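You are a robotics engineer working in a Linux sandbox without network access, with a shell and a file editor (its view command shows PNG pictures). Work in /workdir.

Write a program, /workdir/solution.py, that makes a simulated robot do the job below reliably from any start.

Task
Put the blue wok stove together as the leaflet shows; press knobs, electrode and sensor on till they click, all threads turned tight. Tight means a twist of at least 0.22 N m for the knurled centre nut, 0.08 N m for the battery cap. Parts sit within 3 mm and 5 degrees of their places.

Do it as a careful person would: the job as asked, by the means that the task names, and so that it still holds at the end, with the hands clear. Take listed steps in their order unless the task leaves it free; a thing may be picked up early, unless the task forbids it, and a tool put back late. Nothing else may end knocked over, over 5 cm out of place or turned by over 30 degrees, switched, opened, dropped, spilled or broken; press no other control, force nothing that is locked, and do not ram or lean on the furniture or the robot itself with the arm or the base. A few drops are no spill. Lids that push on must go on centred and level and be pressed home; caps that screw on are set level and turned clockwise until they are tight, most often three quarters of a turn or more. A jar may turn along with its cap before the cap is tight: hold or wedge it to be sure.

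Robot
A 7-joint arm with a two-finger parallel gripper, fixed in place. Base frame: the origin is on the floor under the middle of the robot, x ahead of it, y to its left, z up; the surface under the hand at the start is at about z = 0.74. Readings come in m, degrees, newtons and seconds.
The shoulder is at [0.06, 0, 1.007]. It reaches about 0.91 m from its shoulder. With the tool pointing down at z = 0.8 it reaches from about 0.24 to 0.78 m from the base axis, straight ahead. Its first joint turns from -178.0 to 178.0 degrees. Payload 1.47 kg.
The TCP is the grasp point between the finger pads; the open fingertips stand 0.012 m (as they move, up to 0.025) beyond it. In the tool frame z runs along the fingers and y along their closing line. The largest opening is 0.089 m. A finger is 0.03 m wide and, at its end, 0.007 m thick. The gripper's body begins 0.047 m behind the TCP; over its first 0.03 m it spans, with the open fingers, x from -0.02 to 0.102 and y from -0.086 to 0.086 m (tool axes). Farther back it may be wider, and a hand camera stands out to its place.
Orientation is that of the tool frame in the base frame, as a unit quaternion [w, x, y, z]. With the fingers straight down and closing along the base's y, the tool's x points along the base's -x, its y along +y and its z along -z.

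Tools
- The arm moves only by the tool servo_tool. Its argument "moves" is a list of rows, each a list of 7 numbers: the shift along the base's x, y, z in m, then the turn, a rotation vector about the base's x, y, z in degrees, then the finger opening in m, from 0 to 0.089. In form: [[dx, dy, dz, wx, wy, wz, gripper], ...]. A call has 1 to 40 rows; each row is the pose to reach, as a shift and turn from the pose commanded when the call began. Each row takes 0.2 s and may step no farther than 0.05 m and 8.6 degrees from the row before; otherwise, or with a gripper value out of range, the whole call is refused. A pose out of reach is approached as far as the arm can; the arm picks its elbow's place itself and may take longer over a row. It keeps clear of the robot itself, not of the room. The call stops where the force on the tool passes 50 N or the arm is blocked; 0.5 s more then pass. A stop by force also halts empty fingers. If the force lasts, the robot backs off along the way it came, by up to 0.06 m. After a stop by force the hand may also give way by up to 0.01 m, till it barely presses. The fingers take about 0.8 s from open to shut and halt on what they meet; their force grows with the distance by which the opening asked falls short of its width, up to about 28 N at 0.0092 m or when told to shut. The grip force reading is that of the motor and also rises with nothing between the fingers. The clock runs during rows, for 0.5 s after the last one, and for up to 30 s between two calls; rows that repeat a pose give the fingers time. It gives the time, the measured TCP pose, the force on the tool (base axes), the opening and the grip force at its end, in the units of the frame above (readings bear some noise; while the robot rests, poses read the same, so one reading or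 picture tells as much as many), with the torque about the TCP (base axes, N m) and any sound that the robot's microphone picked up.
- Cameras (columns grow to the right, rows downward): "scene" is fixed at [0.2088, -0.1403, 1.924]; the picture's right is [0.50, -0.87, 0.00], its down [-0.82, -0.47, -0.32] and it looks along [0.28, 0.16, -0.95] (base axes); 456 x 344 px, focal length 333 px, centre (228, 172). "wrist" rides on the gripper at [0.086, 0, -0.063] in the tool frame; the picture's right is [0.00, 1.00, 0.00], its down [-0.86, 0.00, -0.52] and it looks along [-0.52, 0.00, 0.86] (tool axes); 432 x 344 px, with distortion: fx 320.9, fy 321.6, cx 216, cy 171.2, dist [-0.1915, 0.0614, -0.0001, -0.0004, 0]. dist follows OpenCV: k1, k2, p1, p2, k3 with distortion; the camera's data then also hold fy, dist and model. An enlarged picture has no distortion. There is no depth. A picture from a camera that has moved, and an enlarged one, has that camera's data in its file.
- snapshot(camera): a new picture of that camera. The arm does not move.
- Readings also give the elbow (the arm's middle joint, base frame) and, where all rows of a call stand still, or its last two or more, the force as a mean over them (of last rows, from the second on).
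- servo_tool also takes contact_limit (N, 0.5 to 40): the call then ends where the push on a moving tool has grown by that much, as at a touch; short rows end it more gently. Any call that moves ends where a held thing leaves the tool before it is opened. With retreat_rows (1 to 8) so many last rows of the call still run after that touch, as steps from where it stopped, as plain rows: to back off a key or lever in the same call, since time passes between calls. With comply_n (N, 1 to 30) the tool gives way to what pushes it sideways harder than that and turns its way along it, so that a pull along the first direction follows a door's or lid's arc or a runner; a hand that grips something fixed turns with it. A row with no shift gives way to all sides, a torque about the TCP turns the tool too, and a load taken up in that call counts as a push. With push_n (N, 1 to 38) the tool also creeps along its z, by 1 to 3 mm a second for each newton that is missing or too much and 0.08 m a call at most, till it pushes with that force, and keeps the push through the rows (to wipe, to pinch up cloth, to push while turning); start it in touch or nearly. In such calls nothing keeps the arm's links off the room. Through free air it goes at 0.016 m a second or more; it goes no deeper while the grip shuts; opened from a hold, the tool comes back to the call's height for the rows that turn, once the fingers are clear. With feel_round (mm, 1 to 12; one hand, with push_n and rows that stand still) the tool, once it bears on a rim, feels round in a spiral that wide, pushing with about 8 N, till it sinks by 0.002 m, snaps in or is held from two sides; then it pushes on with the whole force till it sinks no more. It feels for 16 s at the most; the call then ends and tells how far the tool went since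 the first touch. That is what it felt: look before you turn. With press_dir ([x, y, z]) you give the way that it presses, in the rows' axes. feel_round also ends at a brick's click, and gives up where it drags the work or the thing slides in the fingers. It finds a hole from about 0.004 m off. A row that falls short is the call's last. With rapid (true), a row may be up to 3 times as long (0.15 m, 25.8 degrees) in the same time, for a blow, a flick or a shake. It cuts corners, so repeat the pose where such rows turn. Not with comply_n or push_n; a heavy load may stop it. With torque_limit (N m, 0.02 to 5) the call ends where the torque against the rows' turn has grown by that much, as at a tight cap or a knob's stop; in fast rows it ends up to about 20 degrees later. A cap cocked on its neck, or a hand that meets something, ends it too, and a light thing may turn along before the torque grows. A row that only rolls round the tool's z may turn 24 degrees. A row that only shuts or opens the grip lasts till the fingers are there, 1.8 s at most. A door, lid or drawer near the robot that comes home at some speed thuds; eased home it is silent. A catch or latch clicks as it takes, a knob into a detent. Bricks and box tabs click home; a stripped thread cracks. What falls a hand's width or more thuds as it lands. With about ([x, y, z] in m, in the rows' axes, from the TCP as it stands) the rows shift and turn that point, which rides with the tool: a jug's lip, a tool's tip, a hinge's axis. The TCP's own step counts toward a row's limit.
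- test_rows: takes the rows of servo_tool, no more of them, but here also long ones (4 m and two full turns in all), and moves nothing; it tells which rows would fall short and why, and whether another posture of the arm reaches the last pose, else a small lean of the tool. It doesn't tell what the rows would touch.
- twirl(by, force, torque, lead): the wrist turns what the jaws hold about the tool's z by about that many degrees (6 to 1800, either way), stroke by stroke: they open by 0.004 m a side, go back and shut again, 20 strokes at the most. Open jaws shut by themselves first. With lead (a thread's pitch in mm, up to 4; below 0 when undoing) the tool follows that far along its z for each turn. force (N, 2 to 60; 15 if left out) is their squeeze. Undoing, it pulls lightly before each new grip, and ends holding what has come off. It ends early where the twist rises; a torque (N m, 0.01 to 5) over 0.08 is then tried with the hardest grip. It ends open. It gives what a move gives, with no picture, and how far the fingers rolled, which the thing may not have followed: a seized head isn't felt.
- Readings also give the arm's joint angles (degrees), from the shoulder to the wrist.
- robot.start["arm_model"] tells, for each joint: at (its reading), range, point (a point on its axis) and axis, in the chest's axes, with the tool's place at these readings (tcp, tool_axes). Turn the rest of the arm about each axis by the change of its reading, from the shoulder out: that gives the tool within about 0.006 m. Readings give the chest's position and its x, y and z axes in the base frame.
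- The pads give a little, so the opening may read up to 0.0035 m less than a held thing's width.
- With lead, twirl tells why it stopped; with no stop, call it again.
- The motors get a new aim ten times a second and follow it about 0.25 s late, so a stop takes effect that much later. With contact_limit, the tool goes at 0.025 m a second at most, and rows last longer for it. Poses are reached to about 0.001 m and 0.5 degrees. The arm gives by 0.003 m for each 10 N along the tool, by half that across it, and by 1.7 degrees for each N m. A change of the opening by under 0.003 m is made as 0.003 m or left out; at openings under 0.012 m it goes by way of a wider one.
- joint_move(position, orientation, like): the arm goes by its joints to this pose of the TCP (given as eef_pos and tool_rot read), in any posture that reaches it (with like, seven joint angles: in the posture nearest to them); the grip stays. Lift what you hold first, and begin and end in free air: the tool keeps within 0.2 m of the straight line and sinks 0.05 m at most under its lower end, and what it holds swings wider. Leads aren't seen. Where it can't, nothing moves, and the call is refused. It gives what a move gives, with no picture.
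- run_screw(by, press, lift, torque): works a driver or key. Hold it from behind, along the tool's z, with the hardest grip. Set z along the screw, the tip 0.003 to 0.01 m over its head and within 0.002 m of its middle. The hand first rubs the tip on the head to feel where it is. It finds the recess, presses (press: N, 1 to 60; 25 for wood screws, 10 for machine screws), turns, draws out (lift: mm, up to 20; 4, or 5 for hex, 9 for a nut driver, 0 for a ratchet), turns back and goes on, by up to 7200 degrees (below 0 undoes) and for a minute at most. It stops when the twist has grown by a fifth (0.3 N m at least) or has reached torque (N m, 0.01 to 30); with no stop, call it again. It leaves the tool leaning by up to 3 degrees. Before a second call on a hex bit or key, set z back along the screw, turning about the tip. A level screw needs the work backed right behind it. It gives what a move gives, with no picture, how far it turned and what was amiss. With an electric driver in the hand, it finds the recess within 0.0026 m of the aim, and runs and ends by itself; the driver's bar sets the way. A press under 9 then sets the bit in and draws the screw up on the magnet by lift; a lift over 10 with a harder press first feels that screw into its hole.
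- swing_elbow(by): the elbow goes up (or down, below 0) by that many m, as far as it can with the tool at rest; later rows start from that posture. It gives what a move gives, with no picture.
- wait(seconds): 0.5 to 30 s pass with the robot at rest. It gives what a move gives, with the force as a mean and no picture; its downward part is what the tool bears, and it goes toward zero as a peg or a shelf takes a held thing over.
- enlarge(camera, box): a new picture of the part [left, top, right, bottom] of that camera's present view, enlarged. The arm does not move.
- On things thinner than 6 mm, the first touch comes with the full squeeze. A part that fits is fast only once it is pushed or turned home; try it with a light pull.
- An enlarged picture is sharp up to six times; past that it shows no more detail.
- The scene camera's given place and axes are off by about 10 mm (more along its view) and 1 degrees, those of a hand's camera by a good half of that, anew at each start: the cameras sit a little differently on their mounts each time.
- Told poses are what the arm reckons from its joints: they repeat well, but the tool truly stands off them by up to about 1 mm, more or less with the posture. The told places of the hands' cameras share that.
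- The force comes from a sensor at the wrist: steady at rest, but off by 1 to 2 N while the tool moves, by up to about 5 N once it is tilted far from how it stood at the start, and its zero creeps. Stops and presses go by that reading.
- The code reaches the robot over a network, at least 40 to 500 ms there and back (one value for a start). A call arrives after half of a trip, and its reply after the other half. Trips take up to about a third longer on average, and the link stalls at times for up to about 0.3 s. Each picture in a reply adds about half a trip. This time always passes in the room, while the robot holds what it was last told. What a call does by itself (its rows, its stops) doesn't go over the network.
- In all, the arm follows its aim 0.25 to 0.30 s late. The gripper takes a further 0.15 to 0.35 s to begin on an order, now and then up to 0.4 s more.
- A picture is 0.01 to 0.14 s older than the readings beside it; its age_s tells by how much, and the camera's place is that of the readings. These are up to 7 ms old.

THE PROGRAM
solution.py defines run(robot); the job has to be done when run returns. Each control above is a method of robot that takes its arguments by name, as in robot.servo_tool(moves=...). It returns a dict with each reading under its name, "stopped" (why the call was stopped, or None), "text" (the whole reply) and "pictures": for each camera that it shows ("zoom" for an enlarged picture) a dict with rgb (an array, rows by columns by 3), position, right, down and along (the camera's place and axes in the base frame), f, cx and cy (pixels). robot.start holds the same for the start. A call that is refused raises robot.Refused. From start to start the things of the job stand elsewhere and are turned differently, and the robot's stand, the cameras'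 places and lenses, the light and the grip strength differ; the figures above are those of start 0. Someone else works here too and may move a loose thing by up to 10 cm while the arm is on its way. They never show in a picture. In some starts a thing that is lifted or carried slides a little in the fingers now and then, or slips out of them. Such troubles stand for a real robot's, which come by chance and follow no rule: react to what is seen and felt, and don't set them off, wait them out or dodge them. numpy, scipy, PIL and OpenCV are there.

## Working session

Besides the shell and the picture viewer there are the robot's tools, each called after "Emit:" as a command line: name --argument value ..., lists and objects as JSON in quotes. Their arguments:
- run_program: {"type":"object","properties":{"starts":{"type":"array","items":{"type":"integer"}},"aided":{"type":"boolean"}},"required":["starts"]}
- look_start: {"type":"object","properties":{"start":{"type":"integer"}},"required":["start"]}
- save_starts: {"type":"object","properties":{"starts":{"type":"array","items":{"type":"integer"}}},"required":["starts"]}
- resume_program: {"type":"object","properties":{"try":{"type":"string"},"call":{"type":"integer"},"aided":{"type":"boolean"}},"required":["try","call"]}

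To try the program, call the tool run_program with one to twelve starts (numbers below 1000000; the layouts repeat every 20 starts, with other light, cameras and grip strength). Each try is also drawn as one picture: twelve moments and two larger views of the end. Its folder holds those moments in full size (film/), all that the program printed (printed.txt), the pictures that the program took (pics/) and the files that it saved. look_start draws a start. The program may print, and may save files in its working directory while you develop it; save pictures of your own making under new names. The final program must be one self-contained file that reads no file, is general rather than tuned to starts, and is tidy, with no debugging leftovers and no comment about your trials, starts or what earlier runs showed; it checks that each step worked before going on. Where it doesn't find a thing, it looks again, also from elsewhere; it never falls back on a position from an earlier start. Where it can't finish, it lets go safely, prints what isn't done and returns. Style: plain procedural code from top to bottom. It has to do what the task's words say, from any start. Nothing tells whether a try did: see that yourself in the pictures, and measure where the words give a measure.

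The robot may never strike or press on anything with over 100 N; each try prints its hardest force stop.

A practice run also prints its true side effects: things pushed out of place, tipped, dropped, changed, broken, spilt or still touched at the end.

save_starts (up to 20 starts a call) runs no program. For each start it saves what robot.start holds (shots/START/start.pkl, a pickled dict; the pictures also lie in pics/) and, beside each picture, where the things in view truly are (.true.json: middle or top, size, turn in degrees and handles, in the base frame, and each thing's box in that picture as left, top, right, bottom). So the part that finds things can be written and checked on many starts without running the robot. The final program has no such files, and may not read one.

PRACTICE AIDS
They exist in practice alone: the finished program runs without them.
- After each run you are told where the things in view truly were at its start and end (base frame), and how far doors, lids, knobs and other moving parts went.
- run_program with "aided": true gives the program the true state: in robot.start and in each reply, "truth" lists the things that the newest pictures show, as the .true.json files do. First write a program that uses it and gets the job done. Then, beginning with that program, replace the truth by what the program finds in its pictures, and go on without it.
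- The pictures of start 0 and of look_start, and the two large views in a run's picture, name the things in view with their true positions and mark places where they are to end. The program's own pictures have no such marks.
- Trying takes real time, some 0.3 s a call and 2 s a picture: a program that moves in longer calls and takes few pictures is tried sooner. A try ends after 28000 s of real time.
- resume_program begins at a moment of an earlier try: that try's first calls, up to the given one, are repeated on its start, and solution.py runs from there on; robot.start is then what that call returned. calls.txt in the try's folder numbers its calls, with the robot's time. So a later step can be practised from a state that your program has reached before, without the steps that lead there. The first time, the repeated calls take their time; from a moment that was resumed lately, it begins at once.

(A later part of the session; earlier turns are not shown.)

```bash
cd /workdir; cut -c1-600 runs/012_start0/trace.txt | grep -v "^clock\|^eef\|^tool_rot\|^ft_f\|^wrist_t\|^grasp_f\|^joint a\|^elbow\|^chest\|^  found\|^  view"
```

```text
stove [557.64  27.94 737.96   0.32   0.13  -0.14] 0.7204284102466635
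calibrated [ 0.08 -2.21 -2.42 -0.03 -0.13 -0.14] [ 0.33 -2.57 -2.2  -0.07 -0.17 -0.15] [559.43  29.51 740.     0.     0.     0.01] [0.71]
== pan 46.8
  plan pan [0.0, -1.0, 0.0, 185.0, 200.0, 25.0, 4.7] 5.7
   travel at 252 15
  hover [0.33 0.29 0.  ] 0.74 TRUE [0.37 0.21 0.  ] tilt 0 z [0, 18]
  down [-0.41  0.03 -0.22  0.    0.   -0.05] [-0.2  0.   0. ]
  shut 4.8 26.8 [-0.3  0.1  0.1] [-0.35  0.11 -0.02 -0.05  0.1  -0.05]
  held [ 0.46  0.51 -0.11  0.03 -0.08  0.08] free [-0.24  0.15  0.52 -0.11 -0.07  0.03] 0.62
  lifted 4.8 [-0.2  0.3 -1.3] [0.01, 0.02, 0.0]
   travel at 163 9
  stove [ 0.04 -0.33 -0.05] 0.69 width 4.8
  slide [-0.19  0.17  0.37  0.08 -0.08  0.02] 0.72 TRUE [-0.38  0.07 -0.04] tilt 0 z [117, 136]
   stopped: stopped in row 34: the force on the tool changed by as much as was asked; the commanded pose now lies on the row's line, as far along as the tool got [-0.4  0.2  0.3]
  lowered [ 1.32  0.22  0.34 -0.   -0.07  0.04] [-0.4  0.2  0.3]
  ended [ 0.29 -0.71 -0.32 -0.54  0.01 -0.  ] [0.69] TRUE [ 0.57 -0.2   0.5 ] tilt 0 z [46, 64]
== collar 97.7
  plan collar [0.0, 0.0, 0.0, 176.0, 177.0, 15.9, 3.2] 7.5
   travel at 114 6
  hover [ 0.39 -0.15  0.  ] 0.73 TRUE [-0.15  0.24  0.  ] tilt 0 z [0, 18]
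  down [ 0.09  0.3  -0.19  0.    0.   -0.04] [-0.1  0.5 -0.4]
  shut 30.0 27.8 [0.1 0.7 0.1] [ 0.03  0.17 -0.29  0.    0.    0.3 ]
  held [-0.21  0.16  0.31 -0.01 -0.06 -0.28] free [-0.43  0.02  0.45  0.08 -0.72  0.  ] 0.72
  lifted 30.0 [ 0.1  0.1 -1.1] [-0.01, 0.02, -0.01]
   travel at 161 7
  stove [0.09 0.25 0.03] 0.65 width 30.0
  slide [-0.37 -0.01  0.29  0.   -0.29  0.  ] 0.55 TRUE [0.18 0.21 0.07] tilt 0 z [118, 136]
   stopped: stopped in row 33: the force on the tool changed by as much as was asked; the commanded pose now lies on the row's line, as far along as the tool got [0.  0.2 0.3]
  lowered [0.32 0.2  0.44 0.35 0.01 0.11] [0.  0.2 0.3]
  ended [ 0.25  0.07  0.09 -0.47  0.65  0.  ] [0.48] TRUE [1.48 0.55 0.5 ] tilt 0 z [49, 67]
== burner 134.7
  plan burner [0.0, 0.0, 0.0, 177.0, 177.0, 25.0, 12.8] 2.9
   travel at 147 8
  hover [-0.47 -0.09  0.  ] 0.74 TRUE [0.87 0.78 0.  ] tilt 0 z [0, 28]
  down [ 0.9   0.19 -0.19 -0.15 -0.21  0.15] [ 0.3  0.4 -0.5]
  shut 33.7 27.9 [0.1 0.8 0.5] [ 0.54 -0.21 -0.39 -0.06 -0.34  0.28]
  held [ 0.38  0.26  0.18 -0.02  0.21 -0.38] free [ 0.27 -0.03  0.03  0.04 -0.74 -0.  ] 0.66
  lifted 33.3 [ 0.1  0.3 -4.8] [-0.04, 0.01, -0.01]
   travel at 174 8
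  stove [ 0.17 -0.4  -0.01] 0.59 width 33.3
  slide [ 0.05  0.02 -0.12  0.03  0.21  0.  ] 0.62 TRUE [ 0.34  1.21 -0.02] tilt 0 z [117, 146]
   stopped: stopped in row 25: the force on the tool changed by as much as was asked; the commanded pose now lies on the row's line, as far along as the tool got [-0.3  0.1 -2.4]
  lowered [ 0.29  0.04  0.74  0.01  0.03 -0.26] [-0.3  0.1 -2.4]
  ended [0.42 0.66 0.55 0.13 0.55 0.  ] [0.69] TRUE [0.31 1.98 0.5 ] tilt 0 z [67, 95]
== nut 167.8
  plan nut [0.0, 0.0, 0.0, 187.0, 177.0, 24.9, 4.3] 6.0
   travel at 145 9
  hover [ 0.02 -0.1   0.  ] 0.55 TRUE [ 0.82  0.68 -0.5 ] tilt 0 z [0, 21]
  down [-0.39  0.42  0.37 -0.09  0.13  0.04] [ 0.   0.4 -0.4]
  shut 31.1 27.7 [0.4 0.3 0. ] [-0.3   0.39  0.07 -0.09  0.13  0.04]
  held [ 0.45  0.17 -0.48  0.05 -0.14 -0.15] free [-0.52  0.    0.55  0.09 -1.25 -0.  ] 0.44
  lifted 31.1 [ 0.   0.2 -1.3] [-0.03, -0.02, 0.0]
   travel at 160 9
  stove [ 0.01  0.23 -0.01] 0.61 width 31.1
  slide [-0.14  0.03  0.17 -0.06  0.03 -0.  ] 0.43 TRUE [0.36 0.4  0.5 ] tilt 0 z [118, 139]
   stopped: stopped in row 7: the force on the tool changed by as much as was asked; the commanded pose now lies on the row's line, as far along as the tool got [ 0.2  0.  -0.2]
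  lowered [ 0.05 -0.38  7.53 -0.13 -0.33  0.03] [ 0.2  0.  -0.2]
  twirled [ -0.04  -0.4    5.2   -1.94  -0.11 160.42] clock: 260.4
mean force: [-0.04, 0.25, -0.51]
width: 0.0481
fingers rolled: 1060.0
strokes: 7
   stopped: the twist at the wrist rose to the torque asked for [ 0.2  0.7 -0.4]
  twirled [ -0.68   0.62   2.09  -0.13  -0.49 -63.93] clock: 310.9
mean force: [0.15, 0.56, -0.44]
width: 0.0481
fingers rolled: 504.0
strokes: 5
stopped: the twist at the wrist rose to the torque asked for
  ended [-0.29  0.17  0.13  0.24 -0.3  -0.  ] [0.6] TRUE [0.31 0.75 0.  ] tilt 0 z [95, 116]
== large ring 314.3
  plan large ring [0.0, -1.0, 0.0, 184.0, 181.0, 25.0, 4.1] 6.2
   travel at 166 25
  hover [0.24 0.07 0.  ] 0.73 TRUE [0.09 0.24 0.  ] tilt 0 z [0, 26]
  down [ 0.04  0.14 -0.47 -0.2  -0.11  0.1 ] [ 0.3  0.7 -0.3]
  shut 15.9 28.2 [-0.3  1.4 -0.1] [ 0.04  0.14 -0.47 -0.1  -0.06  0.25]
  held [ 0.02  0.52  0.2   0.11  0.03 -0.1 ] free [-0.37  0.1   0.48  0.03 -0.37  0.05] 0.59
  lifted 15.9 [ 0.1  0.9 -3.9] [-0.03, 0.18, 0.0]
   travel at 178 13
  stove [-0.31  0.02  0.03] 0.6 width 15.9
  slide [ 0.1   0.06 -0.25 -0.13 -0.31 -0.01] 0.69 TRUE [0.61 1.05 0.25] tilt 0 z [129, 156]
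   stopped: stopped in row 23: the force on the tool changed by as much as was asked; the commanded pose now lies on the row's line, as far along as the tool got [ 0.2  0.3 -2.4]
  lowered [ 0.36 -0.21  1.66 -0.23 -0.03 -0.04] [ 0.2  0.3 -2.4]
  ended [ 0.08 -0.38  1.53 -0.14  0.   -0.  ] [0.58] TRUE [-0.4   0.69  1.5 ] tilt 0 z [79, 105]
== small ring 352.4
  plan small ring [0.0, 0.0, 0.0, 190.0, 217.0, 19.9, 2.3] 10.3
   travel at 155 7
  hover [ 0.12 -0.14  0.  ] 0.65 TRUE [-0.02  0.36  0.  ] tilt 0 z [0, 20]
  down [ 0.67 -0.58  0.23  0.17 -0.19  0.09] [-0.1  0.4 -0.1]
  shut 55.5 27.6 [-0.1  0.5  0. ] [ 0.67 -0.58  0.23  0.17 -0.19  0.09]
  held [-0.85  0.12 -0.21 -0.17  0.15 -0.18] free [-0.05 -0.    0.07  0.01 -0.27 -0.  ] 0.51
  lifted 55.5 [-0.1  0.3 -1.9] [-0.04, -0.01, 0.0]
   travel at 175 8
  stove [-0.05  0.28  0.05] 0.64 width 55.5
  slide [-0.12 -0.    0.07  0.02 -0.09  0.  ] 0.66 TRUE [ 0.44  0.78 -0.02] tilt 0 z [130, 150]
   stopped: stopped in row 22: the force on the tool changed by as much as was asked; the commanded pose now lies on the row's line, as far along as the tool got [-0.3  0.4  0.2]
  lowered [ 1.3  -0.12  1.15  0.01 -0.11 -0.02] [-0.3  0.4  0.2]
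  ended [ 0.62 -0.36  1.06 -0.08  0.38 -0.  ] [0.67] TRUE [0.63 0.44 1.5 ] tilt 0 z [83, 103]
== burner cap 387.5
  plan burner cap [0.0, 0.0, 0.0, 140.0, 177.0, 15.4, 8.2] 4.1
   travel at 164 17
  hover [ 0.08 -0.4   0.  ] 0.7 TRUE [0.56 1.   0.12] tilt 0 z [0, 16]
  down [-0.13  0.03 -0.21 -0.36  0.07 -0.25] [ 0.1  0.7 -0.1]
  shut 41.4 28.4 [-0.2  0.8  0.3] [-0.32  0.15 -0.11 -0.41 -0.03  0.  ]
  held [ 0.83  0.31 -0.1   0.36  0.14  0.01] free [-1.    0.01  1.02  0.04 -0.59 -0.  ] 0.73
  lifted 41.4 [ 0.   0.5 -0.6] [-0.07, 0.0, 0.0]
   travel at 171 11
  stove [ 0.36 -0.07 -0.05] 0.47 width 41.4
  slide [-0.46 -0.09  0.37 -0.11 -0.26 -0.  ] 0.66 TRUE [-0.12  0.37 -0.03] tilt 1 z [130, 146]
   stopped: stopped in row 9: the force on the tool changed by as much as was asked; the commanded pose now lies on the row's line, as far along as the tool got [0.  0.8 0.8]
  lowered [-0.04 -0.16  0.39 -0.14  0.03  0.05] [0.  0.8 0.8]
  ended [-0.35  0.28  0.03  0.24  0.07 -0.  ] [0.79] TRUE [0.29 0.54 0.63] tilt 0 z [109, 125]
== electrode 419.9
  plan electrode [0.0, 0.0, -6.0, 179.0, 257.0, 11.1, 7.8] 6.0
   travel at 173 10
  hover [-0.25 -0.24 -0.  ] 0.61 TRUE [0.49 1.03 0.  ] tilt 0 z [8, 64]
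  down [-0.11  0.36  0.64  0.11 -0.04  0.05] [0.2 0.3 0. ]
  shut 12.9 28.2 [0.1 0.4 0.3] [-0.11  0.36  0.44  0.04  0.11  0.05]
  held [-0.39  0.14 -0.23 -0.12 -0.09 -0.14] free [-0.32 -0.    0.25  0.03 -0.85  0.  ] 0.18
  lifted 12.9 [-0.1  0.3 -0.2] [-0.05, -0.01, -0.01]
   travel at 200 21
  stove [-0.39  0.33 -0.03] 0.55 width 12.9
  slide [ 0.43  0.01 -0.33  0.14 -0.39  0.  ] 0.21 TRUE [0.97 0.28 0.31] tilt 0 z [78, 134]
   stopped: stopped in row 10: the force on the tool changed by as much as was asked; the commanded pose now lies on the row's line, as far along as the tool got [-0.5  0.5  1.3]
  lowered [-0.42  0.11  1.59  0.09 -0.01 -0.  ] [-0.5  0.5  1.3]
   HEARD ['heard: snap']
   stopped: stopped in row 10: the force on the tool changed by as much as was asked; the commanded pose now lies on the row's line, as far along as the tool got [-0.3  0.5  1. ]
  pressed [-0.18  0.03  0.32  0.33 -0.1  -0.  ] [-0.3  0.5  1. ] clock: 456.6
width: 0.0129
joints allow a turn about the tool's z of: [260.0, -130.0]
heard: snap
stopped in row 10: the force on the tool changed by as much as was asked; the commanded pose now lies on the row's line, as far along as the tool got
  ended [ 0.22 -0.05  0.15  0.44 -0.47 -0.  ] [0.57] TRUE [ 0.61  0.18 -0.5 ] tilt 0 z [52, 108]
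== sensor 460.5
  plan sensor [0.0, 0.0, -6.0, 184.0, 96.0, 11.1, 7.1] 6.3
   travel at 173 21
  hover [-0.09 -0.1  -0.  ] 0.68 TRUE [0.84 0.89 0.  ] tilt 0 z [8, 64]
  down [-0.72 -0.13 -0.49  0.11 -0.04  0.05] [0.2 0.3 0.2]
  shut 12.9 27.7 [0.2 0.5 0.2] [-0.8  -0.08 -0.39  0.11 -0.04  0.16]
  held [ 0.87  0.12 -0.17 -0.13 -0.06 -0.28] free [-0.61 -0.01  0.42  0.06 -0.73  0.  ] 0.51
  lifted 12.9 [0.2 0.5 0.1] [-0.08, 0.03, -0.01]
   travel at 170 10
  stove [-0.25 -0.79  0.08] 0.62 width 12.9
  slide [ 0.08 -0.01 -0.1   0.03 -0.4   0.  ] 0.46 TRUE [ 0.41  1.54 -0.56] tilt 0 z [78, 135]
   stopped: stopped in row 11: the force on the tool changed by as much as was asked; the commanded pose now lies on the row's line, as far along as the tool got [-0.1  0.5  1.3]
  lowered [ 0.09 -0.03  1.26  0.48  0.25  0.04] [-0.1  0.5  1.3]
   HEARD ['heard: snap']
   stopped: stopped in row 10: the force on the tool changed by as much as was asked; the commanded pose now lies on the row's line, as far along as the tool got [-0.4  0.3 -0.2]
  pressed [-0.01  0.01 -0.24  0.39  0.01  0.04] [-0.4  0.3 -0.2] clock: 497.6
width: 0.0129
joints allow a turn about the tool's z of: [100.0, -270.0]
heard: snap
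stopped in row 10: the force on the tool changed by as much as was asked; the commanded pose now lies on the row's line, as far along as the tool got
  ended [ 0.4   0.49 -0.28  0.61 -0.55  0.  ] [0.41] TRUE [ 0.84  0.97 -0.5 ] tilt 0 z [52, 108]
== shield 501.2
  plan shield [0.0, -1.0, 0.0, 201.0, 242.0, 25.0, 14.3] 3.3
   travel at 173 24
  hover [-0.01  0.35  0.  ] 0.77 TRUE [0.09 0.02 0.  ] tilt 0 z [0, 60]
  down [-0.06 -0.03  0.64  0.06 -0.1  -0.26] [0.2 0.5 0.2]
  shut 4.1 25.9 [-0.2  0.6  0.3] [-0.42  0.76  0.24  0.1   0.06 -0.1 ]
  held [ 0.16  0.23 -0.31 -0.09 -0.01  0.07] free [-0.1   0.04  0.18 -0.22 -0.27  0.03] 0.67
  lifted 4.1 [ 0.   0.4 -2.7] [0.08, 0.24, 0.0]
   travel at 211 13
   NOT ARRIVED [403.11  -1.98  -5.09   0.07  -0.09   9.79] [35.1, 65.4, 19.0, 23.3, -17.2, 92.5, -17.8] clock: 522.4
width: 0.0041
out of reach, approached as far as the arm can: row 4 (row 4: the arm is stretched; short by 0.025 m and 0.0 degrees)
joints allow a turn about the tool's z of: [200.0, -160.0]
END 522.4 cpu 44
```

View /workdir/runs/012_start0/film.png

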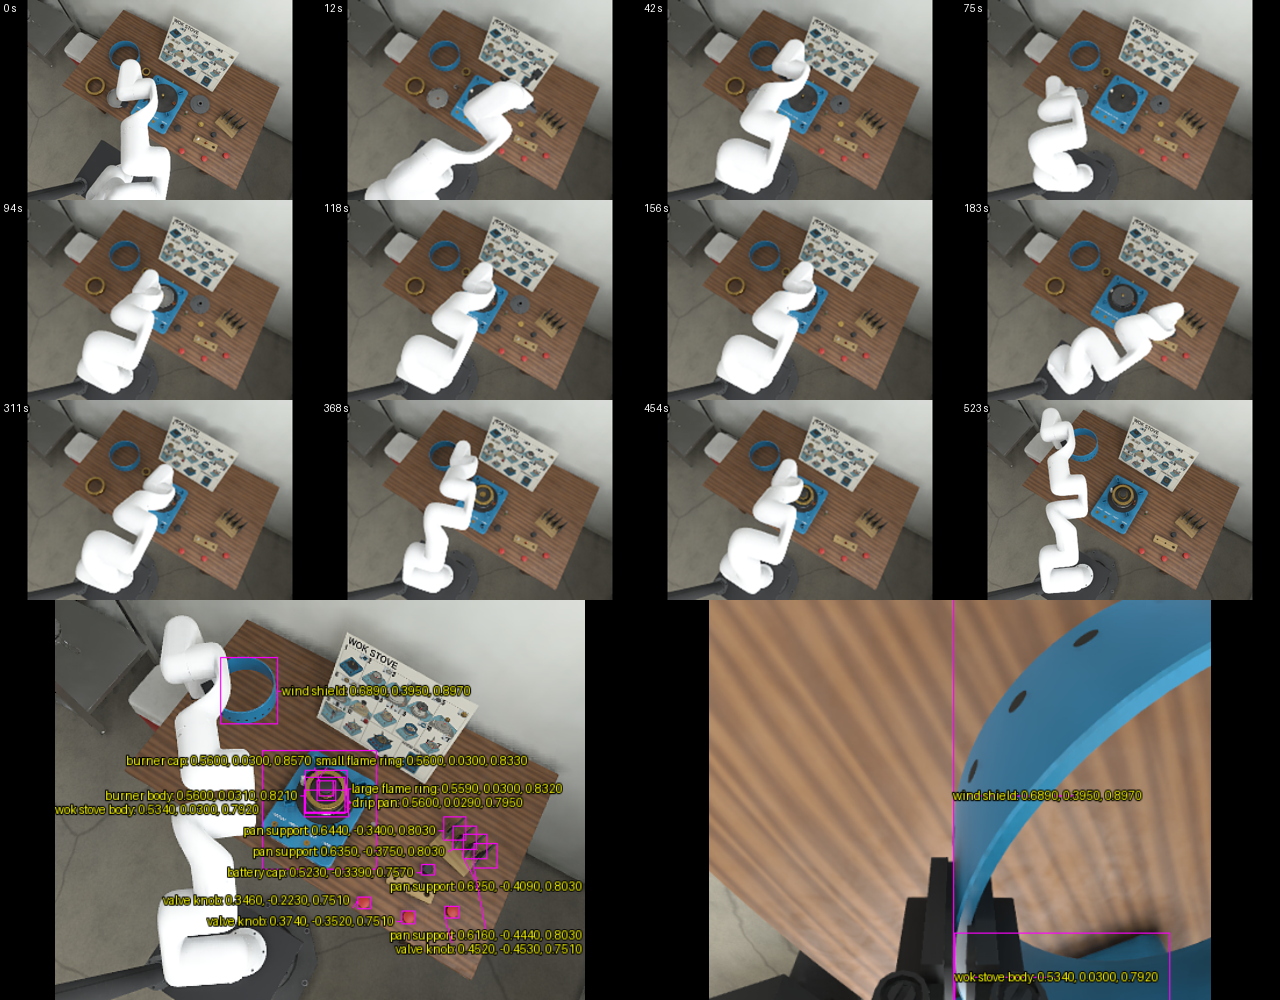

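```bash
cd /workdir && wc -l src/*.py && cat src/p0_head.py src/p1_shapes.py
```

```text
   29 src/dbg.py
   85 src/p0_head.py
  212 src/p1_shapes.py
  379 src/p2_vision.py
  229 src/p3_motion.py
  233 src/p4_survey.py
  214 src/p5_job.py
 1381 total
"""Puts the blue wok stove together as its leaflet shows.

Everything is measured with the wrist camera, by fitting models of the parts to its pictures.
Lengths are in mm and angles in degrees; a pose is a 4 x 4 matrix in the robot's base frame.
"""
from types import SimpleNamespace

import cv2
import numpy as np
from scipy.optimize import least_squares
from scipy.spatial.transform import Rotation

TABLE = 740.0


# ---------------------------------------------------------------------------------------------
# Poses
# ---------------------------------------------------------------------------------------------

def turn(vector):
    """The rotation matrix of a rotation vector."""
    return Rotation.from_rotvec(vector, degrees=True).as_matrix()


def turn_between(a, b):
    """The rotation vector that takes the axes of pose a to those of pose b."""
    return Rotation.from_matrix(b[:3, :3] @ a[:3, :3].T).as_rotvec(degrees=True)


def pose(place=(0, 0, 0), yaw=0.0, axes=np.eye(3)):
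    """A pose at a place, with the given axes turned by yaw about the vertical."""
    matrix = np.eye(4)
    matrix[:3, :3] = turn([0, 0, yaw]) @ axes
    matrix[:3, 3] = place
    return matrix


def step(change):
    """The pose that shifts by change[:3] and turns by the rotation vector change[3:]."""
    return pose(change[:3], axes=turn(change[3:]))


def raised(frame, height):
    return pose((0, 0, height)) @ frame


def inverse(frame):
    return np.linalg.inv(frame)


def apply(frame, points):
    return np.asarray(points, float) @ frame[:3, :3].T + frame[:3, 3]


def length(vectors):
    return np.linalg.norm(vectors, axis=-1)


def wrap(angle):
    return (angle + 180) % 360 - 180


def heading(vector):
    return float(np.degrees(np.arctan2(vector[1], vector[0])))


def towards(angle):
    return np.array([np.cos(np.radians(angle)), np.sin(np.radians(angle)), 0.0])


def tilt(frame):
    """The angle between a pose's z axis and the vertical."""
    return float(np.degrees(np.arccos(np.clip(frame[2, 2], -1, 1))))


def grid(*ranges):
    """Every combination of the given values, one to a row."""
    return np.stack(np.meshgrid(*ranges, indexing="ij"), -1).reshape(-1, len(ranges)).astype(float)


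def spread(half, spacing):
    """Evenly spaced values from -half to half, with zero among them."""
    count = int(round(half / spacing))
    return np.arange(-count, count + 1) * spacing


# ---------------------------------------------------------------------------------------------
# Shapes: every thing is made of turned and extruded solids
# ---------------------------------------------------------------------------------------------

WOOD, BLUE, BRASS, BRIGHT, GREY, BLACK, RED, ORANGE, GREEN, PINE = range(10)
MIRROR = -1
CELLS_PER_MM = 4
FLAT = np.array([[1.0, 0, 0], [0, 0, -1], [0, 1, 0]])


def section_map(outline):
    """A bitmap of what lies well inside an outline, and the place of its first cell."""
    corner = outline.min(0) - 1
    cells = (outline - corner) * CELLS_PER_MM
    bitmap = np.zeros(np.ceil(cells.max(0)[::-1]).astype(int) + 5, np.uint8)
    cv2.fillPoly(bitmap, [np.round(cells).astype(np.int32)], 1)
    return cv2.erode(bitmap, np.ones((5, 5), np.uint8)) > 0, corner


def sides_of(outline):
    """Start, end and outward normal of each side of an anticlockwise outline, and whether the
    side begins at a sharp corner."""
    ends = np.roll(outline, -1, 0)
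    along = (ends - outline) / length(ends - outline)[:, None]
    sharp = (along * np.roll(along, 1, 0)).sum(1) < np.cos(np.radians(28))
    return zip(outline, ends, along[:, ::-1] * [1, -1], sharp)


def points_between(a, b, spacing):
    count = max(1, round(float(length(b - a)) / spacing))
    return a + (b - a) * ((np.arange(count) + 0.5) / count)[:, None]


def circle(radius, height, count):
    """Points on a level circle round the z axis, and the outward direction at each."""
    out = np.array([towards(angle) for angle in (np.arange(count) + 0.5) * 360 / count])
    return out * radius + [0, 0, height], out


def turned(section, x=0.0, y=0.0):
    """A solid of revolution. Its section lists radius, height and the paint of the next side."""
    outline = np.array([corner[:2] for corner in section], float)
    edges, skin, walls = [], [], []
    for (a, b, normal, sharp), (_, _, paint) in zip(sides_of(outline), section):
        if max(a[0], b[0]) == 0:
            continue
        if sharp and a[0] > 1:
            points, out = circle(a[0], a[1], max(12, round(8 * a[0] ** 0.5)))
            edges += [[*p, -o[1], o[0], 0] for p, o in zip(points, out)]
        if normal[0] > 0.5:
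            walls += [[*p, *normal] for p in points_between(a, b, 2.5)]
        for radius, height in points_between(a, b, 6):
            points, out = circle(radius, height, max(8, round(radius * 0.8)))
            skin += [[*p, *(o[:2] * normal[0]), normal[1], paint] for p, o in zip(points, out)]
    return solid(pose((x, y, 0)), outline, None, edges, skin, walls)


def extruded(outline, thickness, paint, frame=np.eye(4), crisp=True):
    """A plate whose outline lies in the x-z plane of a frame; soft edges are not modelled."""
    outline = np.array(outline, float)
    half = thickness / 2
    edges, skin = [], []
    for a, b, normal, sharp in sides_of(outline):
        across = points_between(np.array([-half]), np.array([half]), 5)[:, 0]
        edges += [[u, y, v, -normal[1], 0, normal[0]]
                  for u, v in points_between(a, b, 3) for y in (-half, half)]
        edges += [[a[0], y, a[1], 0, 1, 0] for y in across if sharp]
        skin += [[u, y, v, normal[0], 0, normal[1], paint]
                 for u, v in points_between(a, b, 6) for y in across]
    spacing = 5 if np.ptp(outline, axis=0).max() < 120 else 10
    for u, v in grid(*[np.arange(low + spacing / 2, high, spacing)
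                       for low, high in zip(outline.min(0), outline.max(0))]):
        if cv2.pointPolygonTest(outline.astype(np.float32), (u, v), True) > 1.5:
            skin += [[u, side * half, v, 0, side, 0, paint] for side in (-1, 1)]
    return solid(frame, outline, half, edges if crisp else [], skin, [])


def solid(frame, outline, half, edges, skin, walls):
    bitmap, corner = section_map(outline)
    edges, skin = np.reshape(edges, (-1, 6)), np.reshape(skin, (-1, 7))
    for rows in (edges, skin):
        rows[:, :3], rows[:, 3:6] = apply(frame, rows[:, :3]), rows[:, 3:6] @ frame[:3, :3].T
    middle = (skin[:, :3].min(0) + skin[:, :3].max(0)) / 2
    return SimpleNamespace(frame=frame, bitmap=bitmap, corner=corner, half=half, edges=edges,
                           skin=skin, walls=np.reshape(walls, (-1, 4)), middle=middle,
                           radius=length(skin[:, :3] - middle).max() + 4)


def slab(x, y, z, paint, frame=np.eye(4), crisp=True, rounding=0.0):
    """A level block that spans the given ranges, with its upright corners rounded."""
    outline = [(cx + rounding * towards(angle)[0], cy + rounding * towards(angle)[1])
               for quarter, (cx, cy) in enumerate([
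                   (x[1] - rounding, -y[0] - rounding), (x[0] + rounding, -y[0] - rounding),
                   (x[0] + rounding, -y[1] + rounding), (x[1] - rounding, -y[1] + rounding)])
               for angle in 90 * quarter + np.linspace(0, 90, 5 if rounding else 1)]
    return extruded(outline, z[1] - z[0], paint, frame @ pose((0, 0, np.mean(z)), axes=FLAT), crisp)


def shape(*solids):
    """A thing made of solids, without the edges and skin that lie inside one of them."""
    edges = np.vstack([s.edges for s in solids])
    skin = np.vstack([s.skin for s in solids])
    covered = np.zeros(len(skin), bool)
    for s in solids:
        covered |= inside(s, skin[:, :3] + skin[:, 3:6])
    skin = skin[~covered]
    hull = np.vstack([skin[:, :3], edges[:, :3]])
    return SimpleNamespace(solids=solids, edges=edges, skin=skin, hull=hull,
                           middle=(hull.min(0) + hull.max(0)) / 2, height=hull[:, 2].max(),
                           radius=length(hull[:, :2]).max())


def inside(body, points):
    """Which of the points, given in the frame of its thing, lie inside a solid."""
    x, y, z = np.moveaxis(apply(inverse(body.frame), points), -1, 0)
    u = np.hypot(x, y) if body.half is None else x
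    rows, columns = body.bitmap.shape
    hit = body.bitmap[
        np.clip(np.round((z - body.corner[1]) * CELLS_PER_MM), 0, rows - 1).astype(int),
        np.clip(np.round((u - body.corner[0]) * CELLS_PER_MM), 0, columns - 1).astype(int)]
    return hit if body.half is None else hit & (np.abs(y) < body.half - 0.4)


def probe_shape(paint):
    return shape(turned([(0, 0, MIRROR), (3, 0, MIRROR), (3, 11, paint), (6.5, 11, paint),
                         (6.5, 42, paint), (4, 46, MIRROR), (1.5, 46, MIRROR), (1.5, 56, MIRROR),
                         (0, 56, MIRROR)]))


def ring_shape(inner, outer, height, chamfer):
    return shape(turned([(inner, 0, BRASS), (outer, 0, MIRROR), (outer, height - chamfer, BRASS),
                         (outer - chamfer, height, BRASS), (inner, height, MIRROR)]))


SOCKETS = {"electrode": (0, 78), "sensor": (0, -78)}
VALVES = [(-155, 85), (-155, 29), (-155, -27)]
TUBE = (-155, -86)
SLOTS = [pose(114 * towards(angle), angle) for angle in (45, -45, 135, -135)]


def stove_shape():
    """The stove's origin is on the table under its stud; x points to its back."""
    solids = [
        slab((-187, 120), (-120, 120), (0, 40), BLUE, crisp=False, rounding=22),
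        turned([(0, 39, BLACK), (92.7, 39, BLACK), (92.7, 45.5, BLACK), (0, 45.5, BLACK)]),
        turned([(0, 44, MIRROR), (8, 44, MIRROR), (8, 90, MIRROR), (6, 93, MIRROR),
                (6, 101, MIRROR), (5, 103.4, BRASS), (0, 103.4, BRASS)]),
        turned([(8.75, 39, BLACK), (10.85, 39, BLACK), (10.85, 72, BLACK), (8.75, 72, BLACK)],
               *TUBE)]
    for (x, y), paint in zip(SOCKETS.values(), (BRIGHT, ORANGE)):
        solids.append(turned([(4.1, 44, paint), (9, 44, paint), (9, 63.5, paint),
                              (4.1, 63.5, MIRROR)], x, y))
    for x, y in VALVES:
        solids.append(turned([(0, 39, MIRROR), (9, 39, MIRROR), (9, 46, BRASS), (3, 46, MIRROR),
                              (3, 58, MIRROR), (2, 60, BRASS), (0, 60, BRASS)], x, y))
    for slot in SLOTS:
        block = slab((-14.7, 14.7), (-7.7, 7.7), (39, 66), BLUE, slot)
        mouth = slab((-12.1, 12.1), (-5.05, 5.05), (65, 66), BLUE, slot).edges
        block.edges = np.vstack([block.edges, mouth[mouth[:, 2] > 65.9]])
        block.skin[block.skin[:, 5] > 0.5, 6] = MIRROR
        solids.append(block)
    return shape(*solids)


def leaflet_shape():
    """A folded card; its origin is the middle of its front foot and x points to its back."""
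    outline = [(-212, 0), (212, 0), (212, 315), (-212, 315)]
    front = extruded(outline, 1, BRIGHT, step([0, 0, 0, 0, 30, 0]) @ pose(yaw=90))
    front.skin[front.skin[:, 2] > 70, 6] = MIRROR
    back = extruded(outline, 1, MIRROR, step([315, 0, 0, 0, -30, 0]) @ pose(yaw=90), crisp=False)
    return shape(front, back)


RACK_PLACES = [pose((0, y, 12)) for y in (-54, -18, 18, 54)]
HOLDER_PLACES = [pose((x, 0, 8)) for x in (-50, 0, 50)]

SHAPES = {
    "stove": stove_shape(),
    "pan": shape(turned([(8.75, 0, BRIGHT), (65.8, 0, MIRROR), (65.8, 17.6, BRIGHT),
                         (62.3, 18, MIRROR), (62.3, 3.2, BRIGHT), (8.75, 3.2, MIRROR)])),
    "collar": shape(turned([(10.25, 0, BRIGHT), (15, 0, MIRROR), (15, 17.1, BRIGHT),
                            (14.2, 18, BRIGHT), (10.25, 18, MIRROR)])),
    "burner": shape(turned([(8.5, 0, GREY), (60.75, 0, GREY), (60.75, 11, GREY), (45.5, 11, GREY),
                            (45.5, 15, GREY), (17.75, 15, GREY), (17.75, 27.7, GREY),
                            (8.5, 28, MIRROR)])),
    "nut": shape(turned([(0, 0, BRASS), (16.8, 0, MIRROR), (16.8, 13, BRASS), (16.25, 14, BRASS),
                         (11, 14, MIRROR), (11, 19.5, BRASS), (9.5, 21, BRASS), (0, 21, BRASS)])),
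    "small ring": ring_shape(19, 28, 20, 0.8),
    "large ring": ring_shape(47, 61, 26, 0.8),
    "burner cap": shape(turned([(0, 0, BLACK), (21, 0, BLACK), (21, 13, BLACK), (12, 15, BLACK),
                                (0, 16, BLACK)])),
    "electrode": probe_shape(BRIGHT),
    "sensor": probe_shape(ORANGE),
    "shield": shape(turned([(93.5, 0, BLUE), (97.6, 0, BLUE), (97.6, 59.7, BLUE),
                            (93.5, 60, BLUE)])),
    "support": shape(extruded([(-10, 0), (10, 0), (10, 77.5), (27, 95.5), (27, 101), (24, 102.7),
                               (10, 100), (-10, 98), (-57.5, 88.5), (-60.5, 86), (-60.5, 82.7),
                               (-57.5, 80.7), (-10, 78.5)], 6, BLACK)),
    "battery": shape(turned([(0, 0, BRIGHT), (7.2, 0, GREEN), (7.2, 34, MIRROR), (7.2, 49, BRIGHT),
                             (0, 50, BRIGHT)])),
    "battery cap": shape(turned([(0, 0, BLACK), (14.8, 0, BLACK), (14.8, 31, BLACK),
                                 (11, 34, BLACK), (0, 34, BLACK)])),
    "knob": shape(turned([(0, 0, RED), (16.7, 0, RED), (16.7, 18.5, RED), (16, 19.7, RED),
                          (8, 21.5, RED), (0, 22, RED)])),
    "leaflet": leaflet_shape(),
    "holder": shape(slab((-71, 71), (-21.5, 21.5), (0, 19), PINE, rounding=5)),
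    "rack": shape(slab((-71, 27), (-67, 67), (0, 12), PINE),
                  *[slab((-14.7, 14.7), (-7.7, 7.7), (-1, 22), PINE, place, crisp=False)
                    for place in RACK_PLACES]),
}
```

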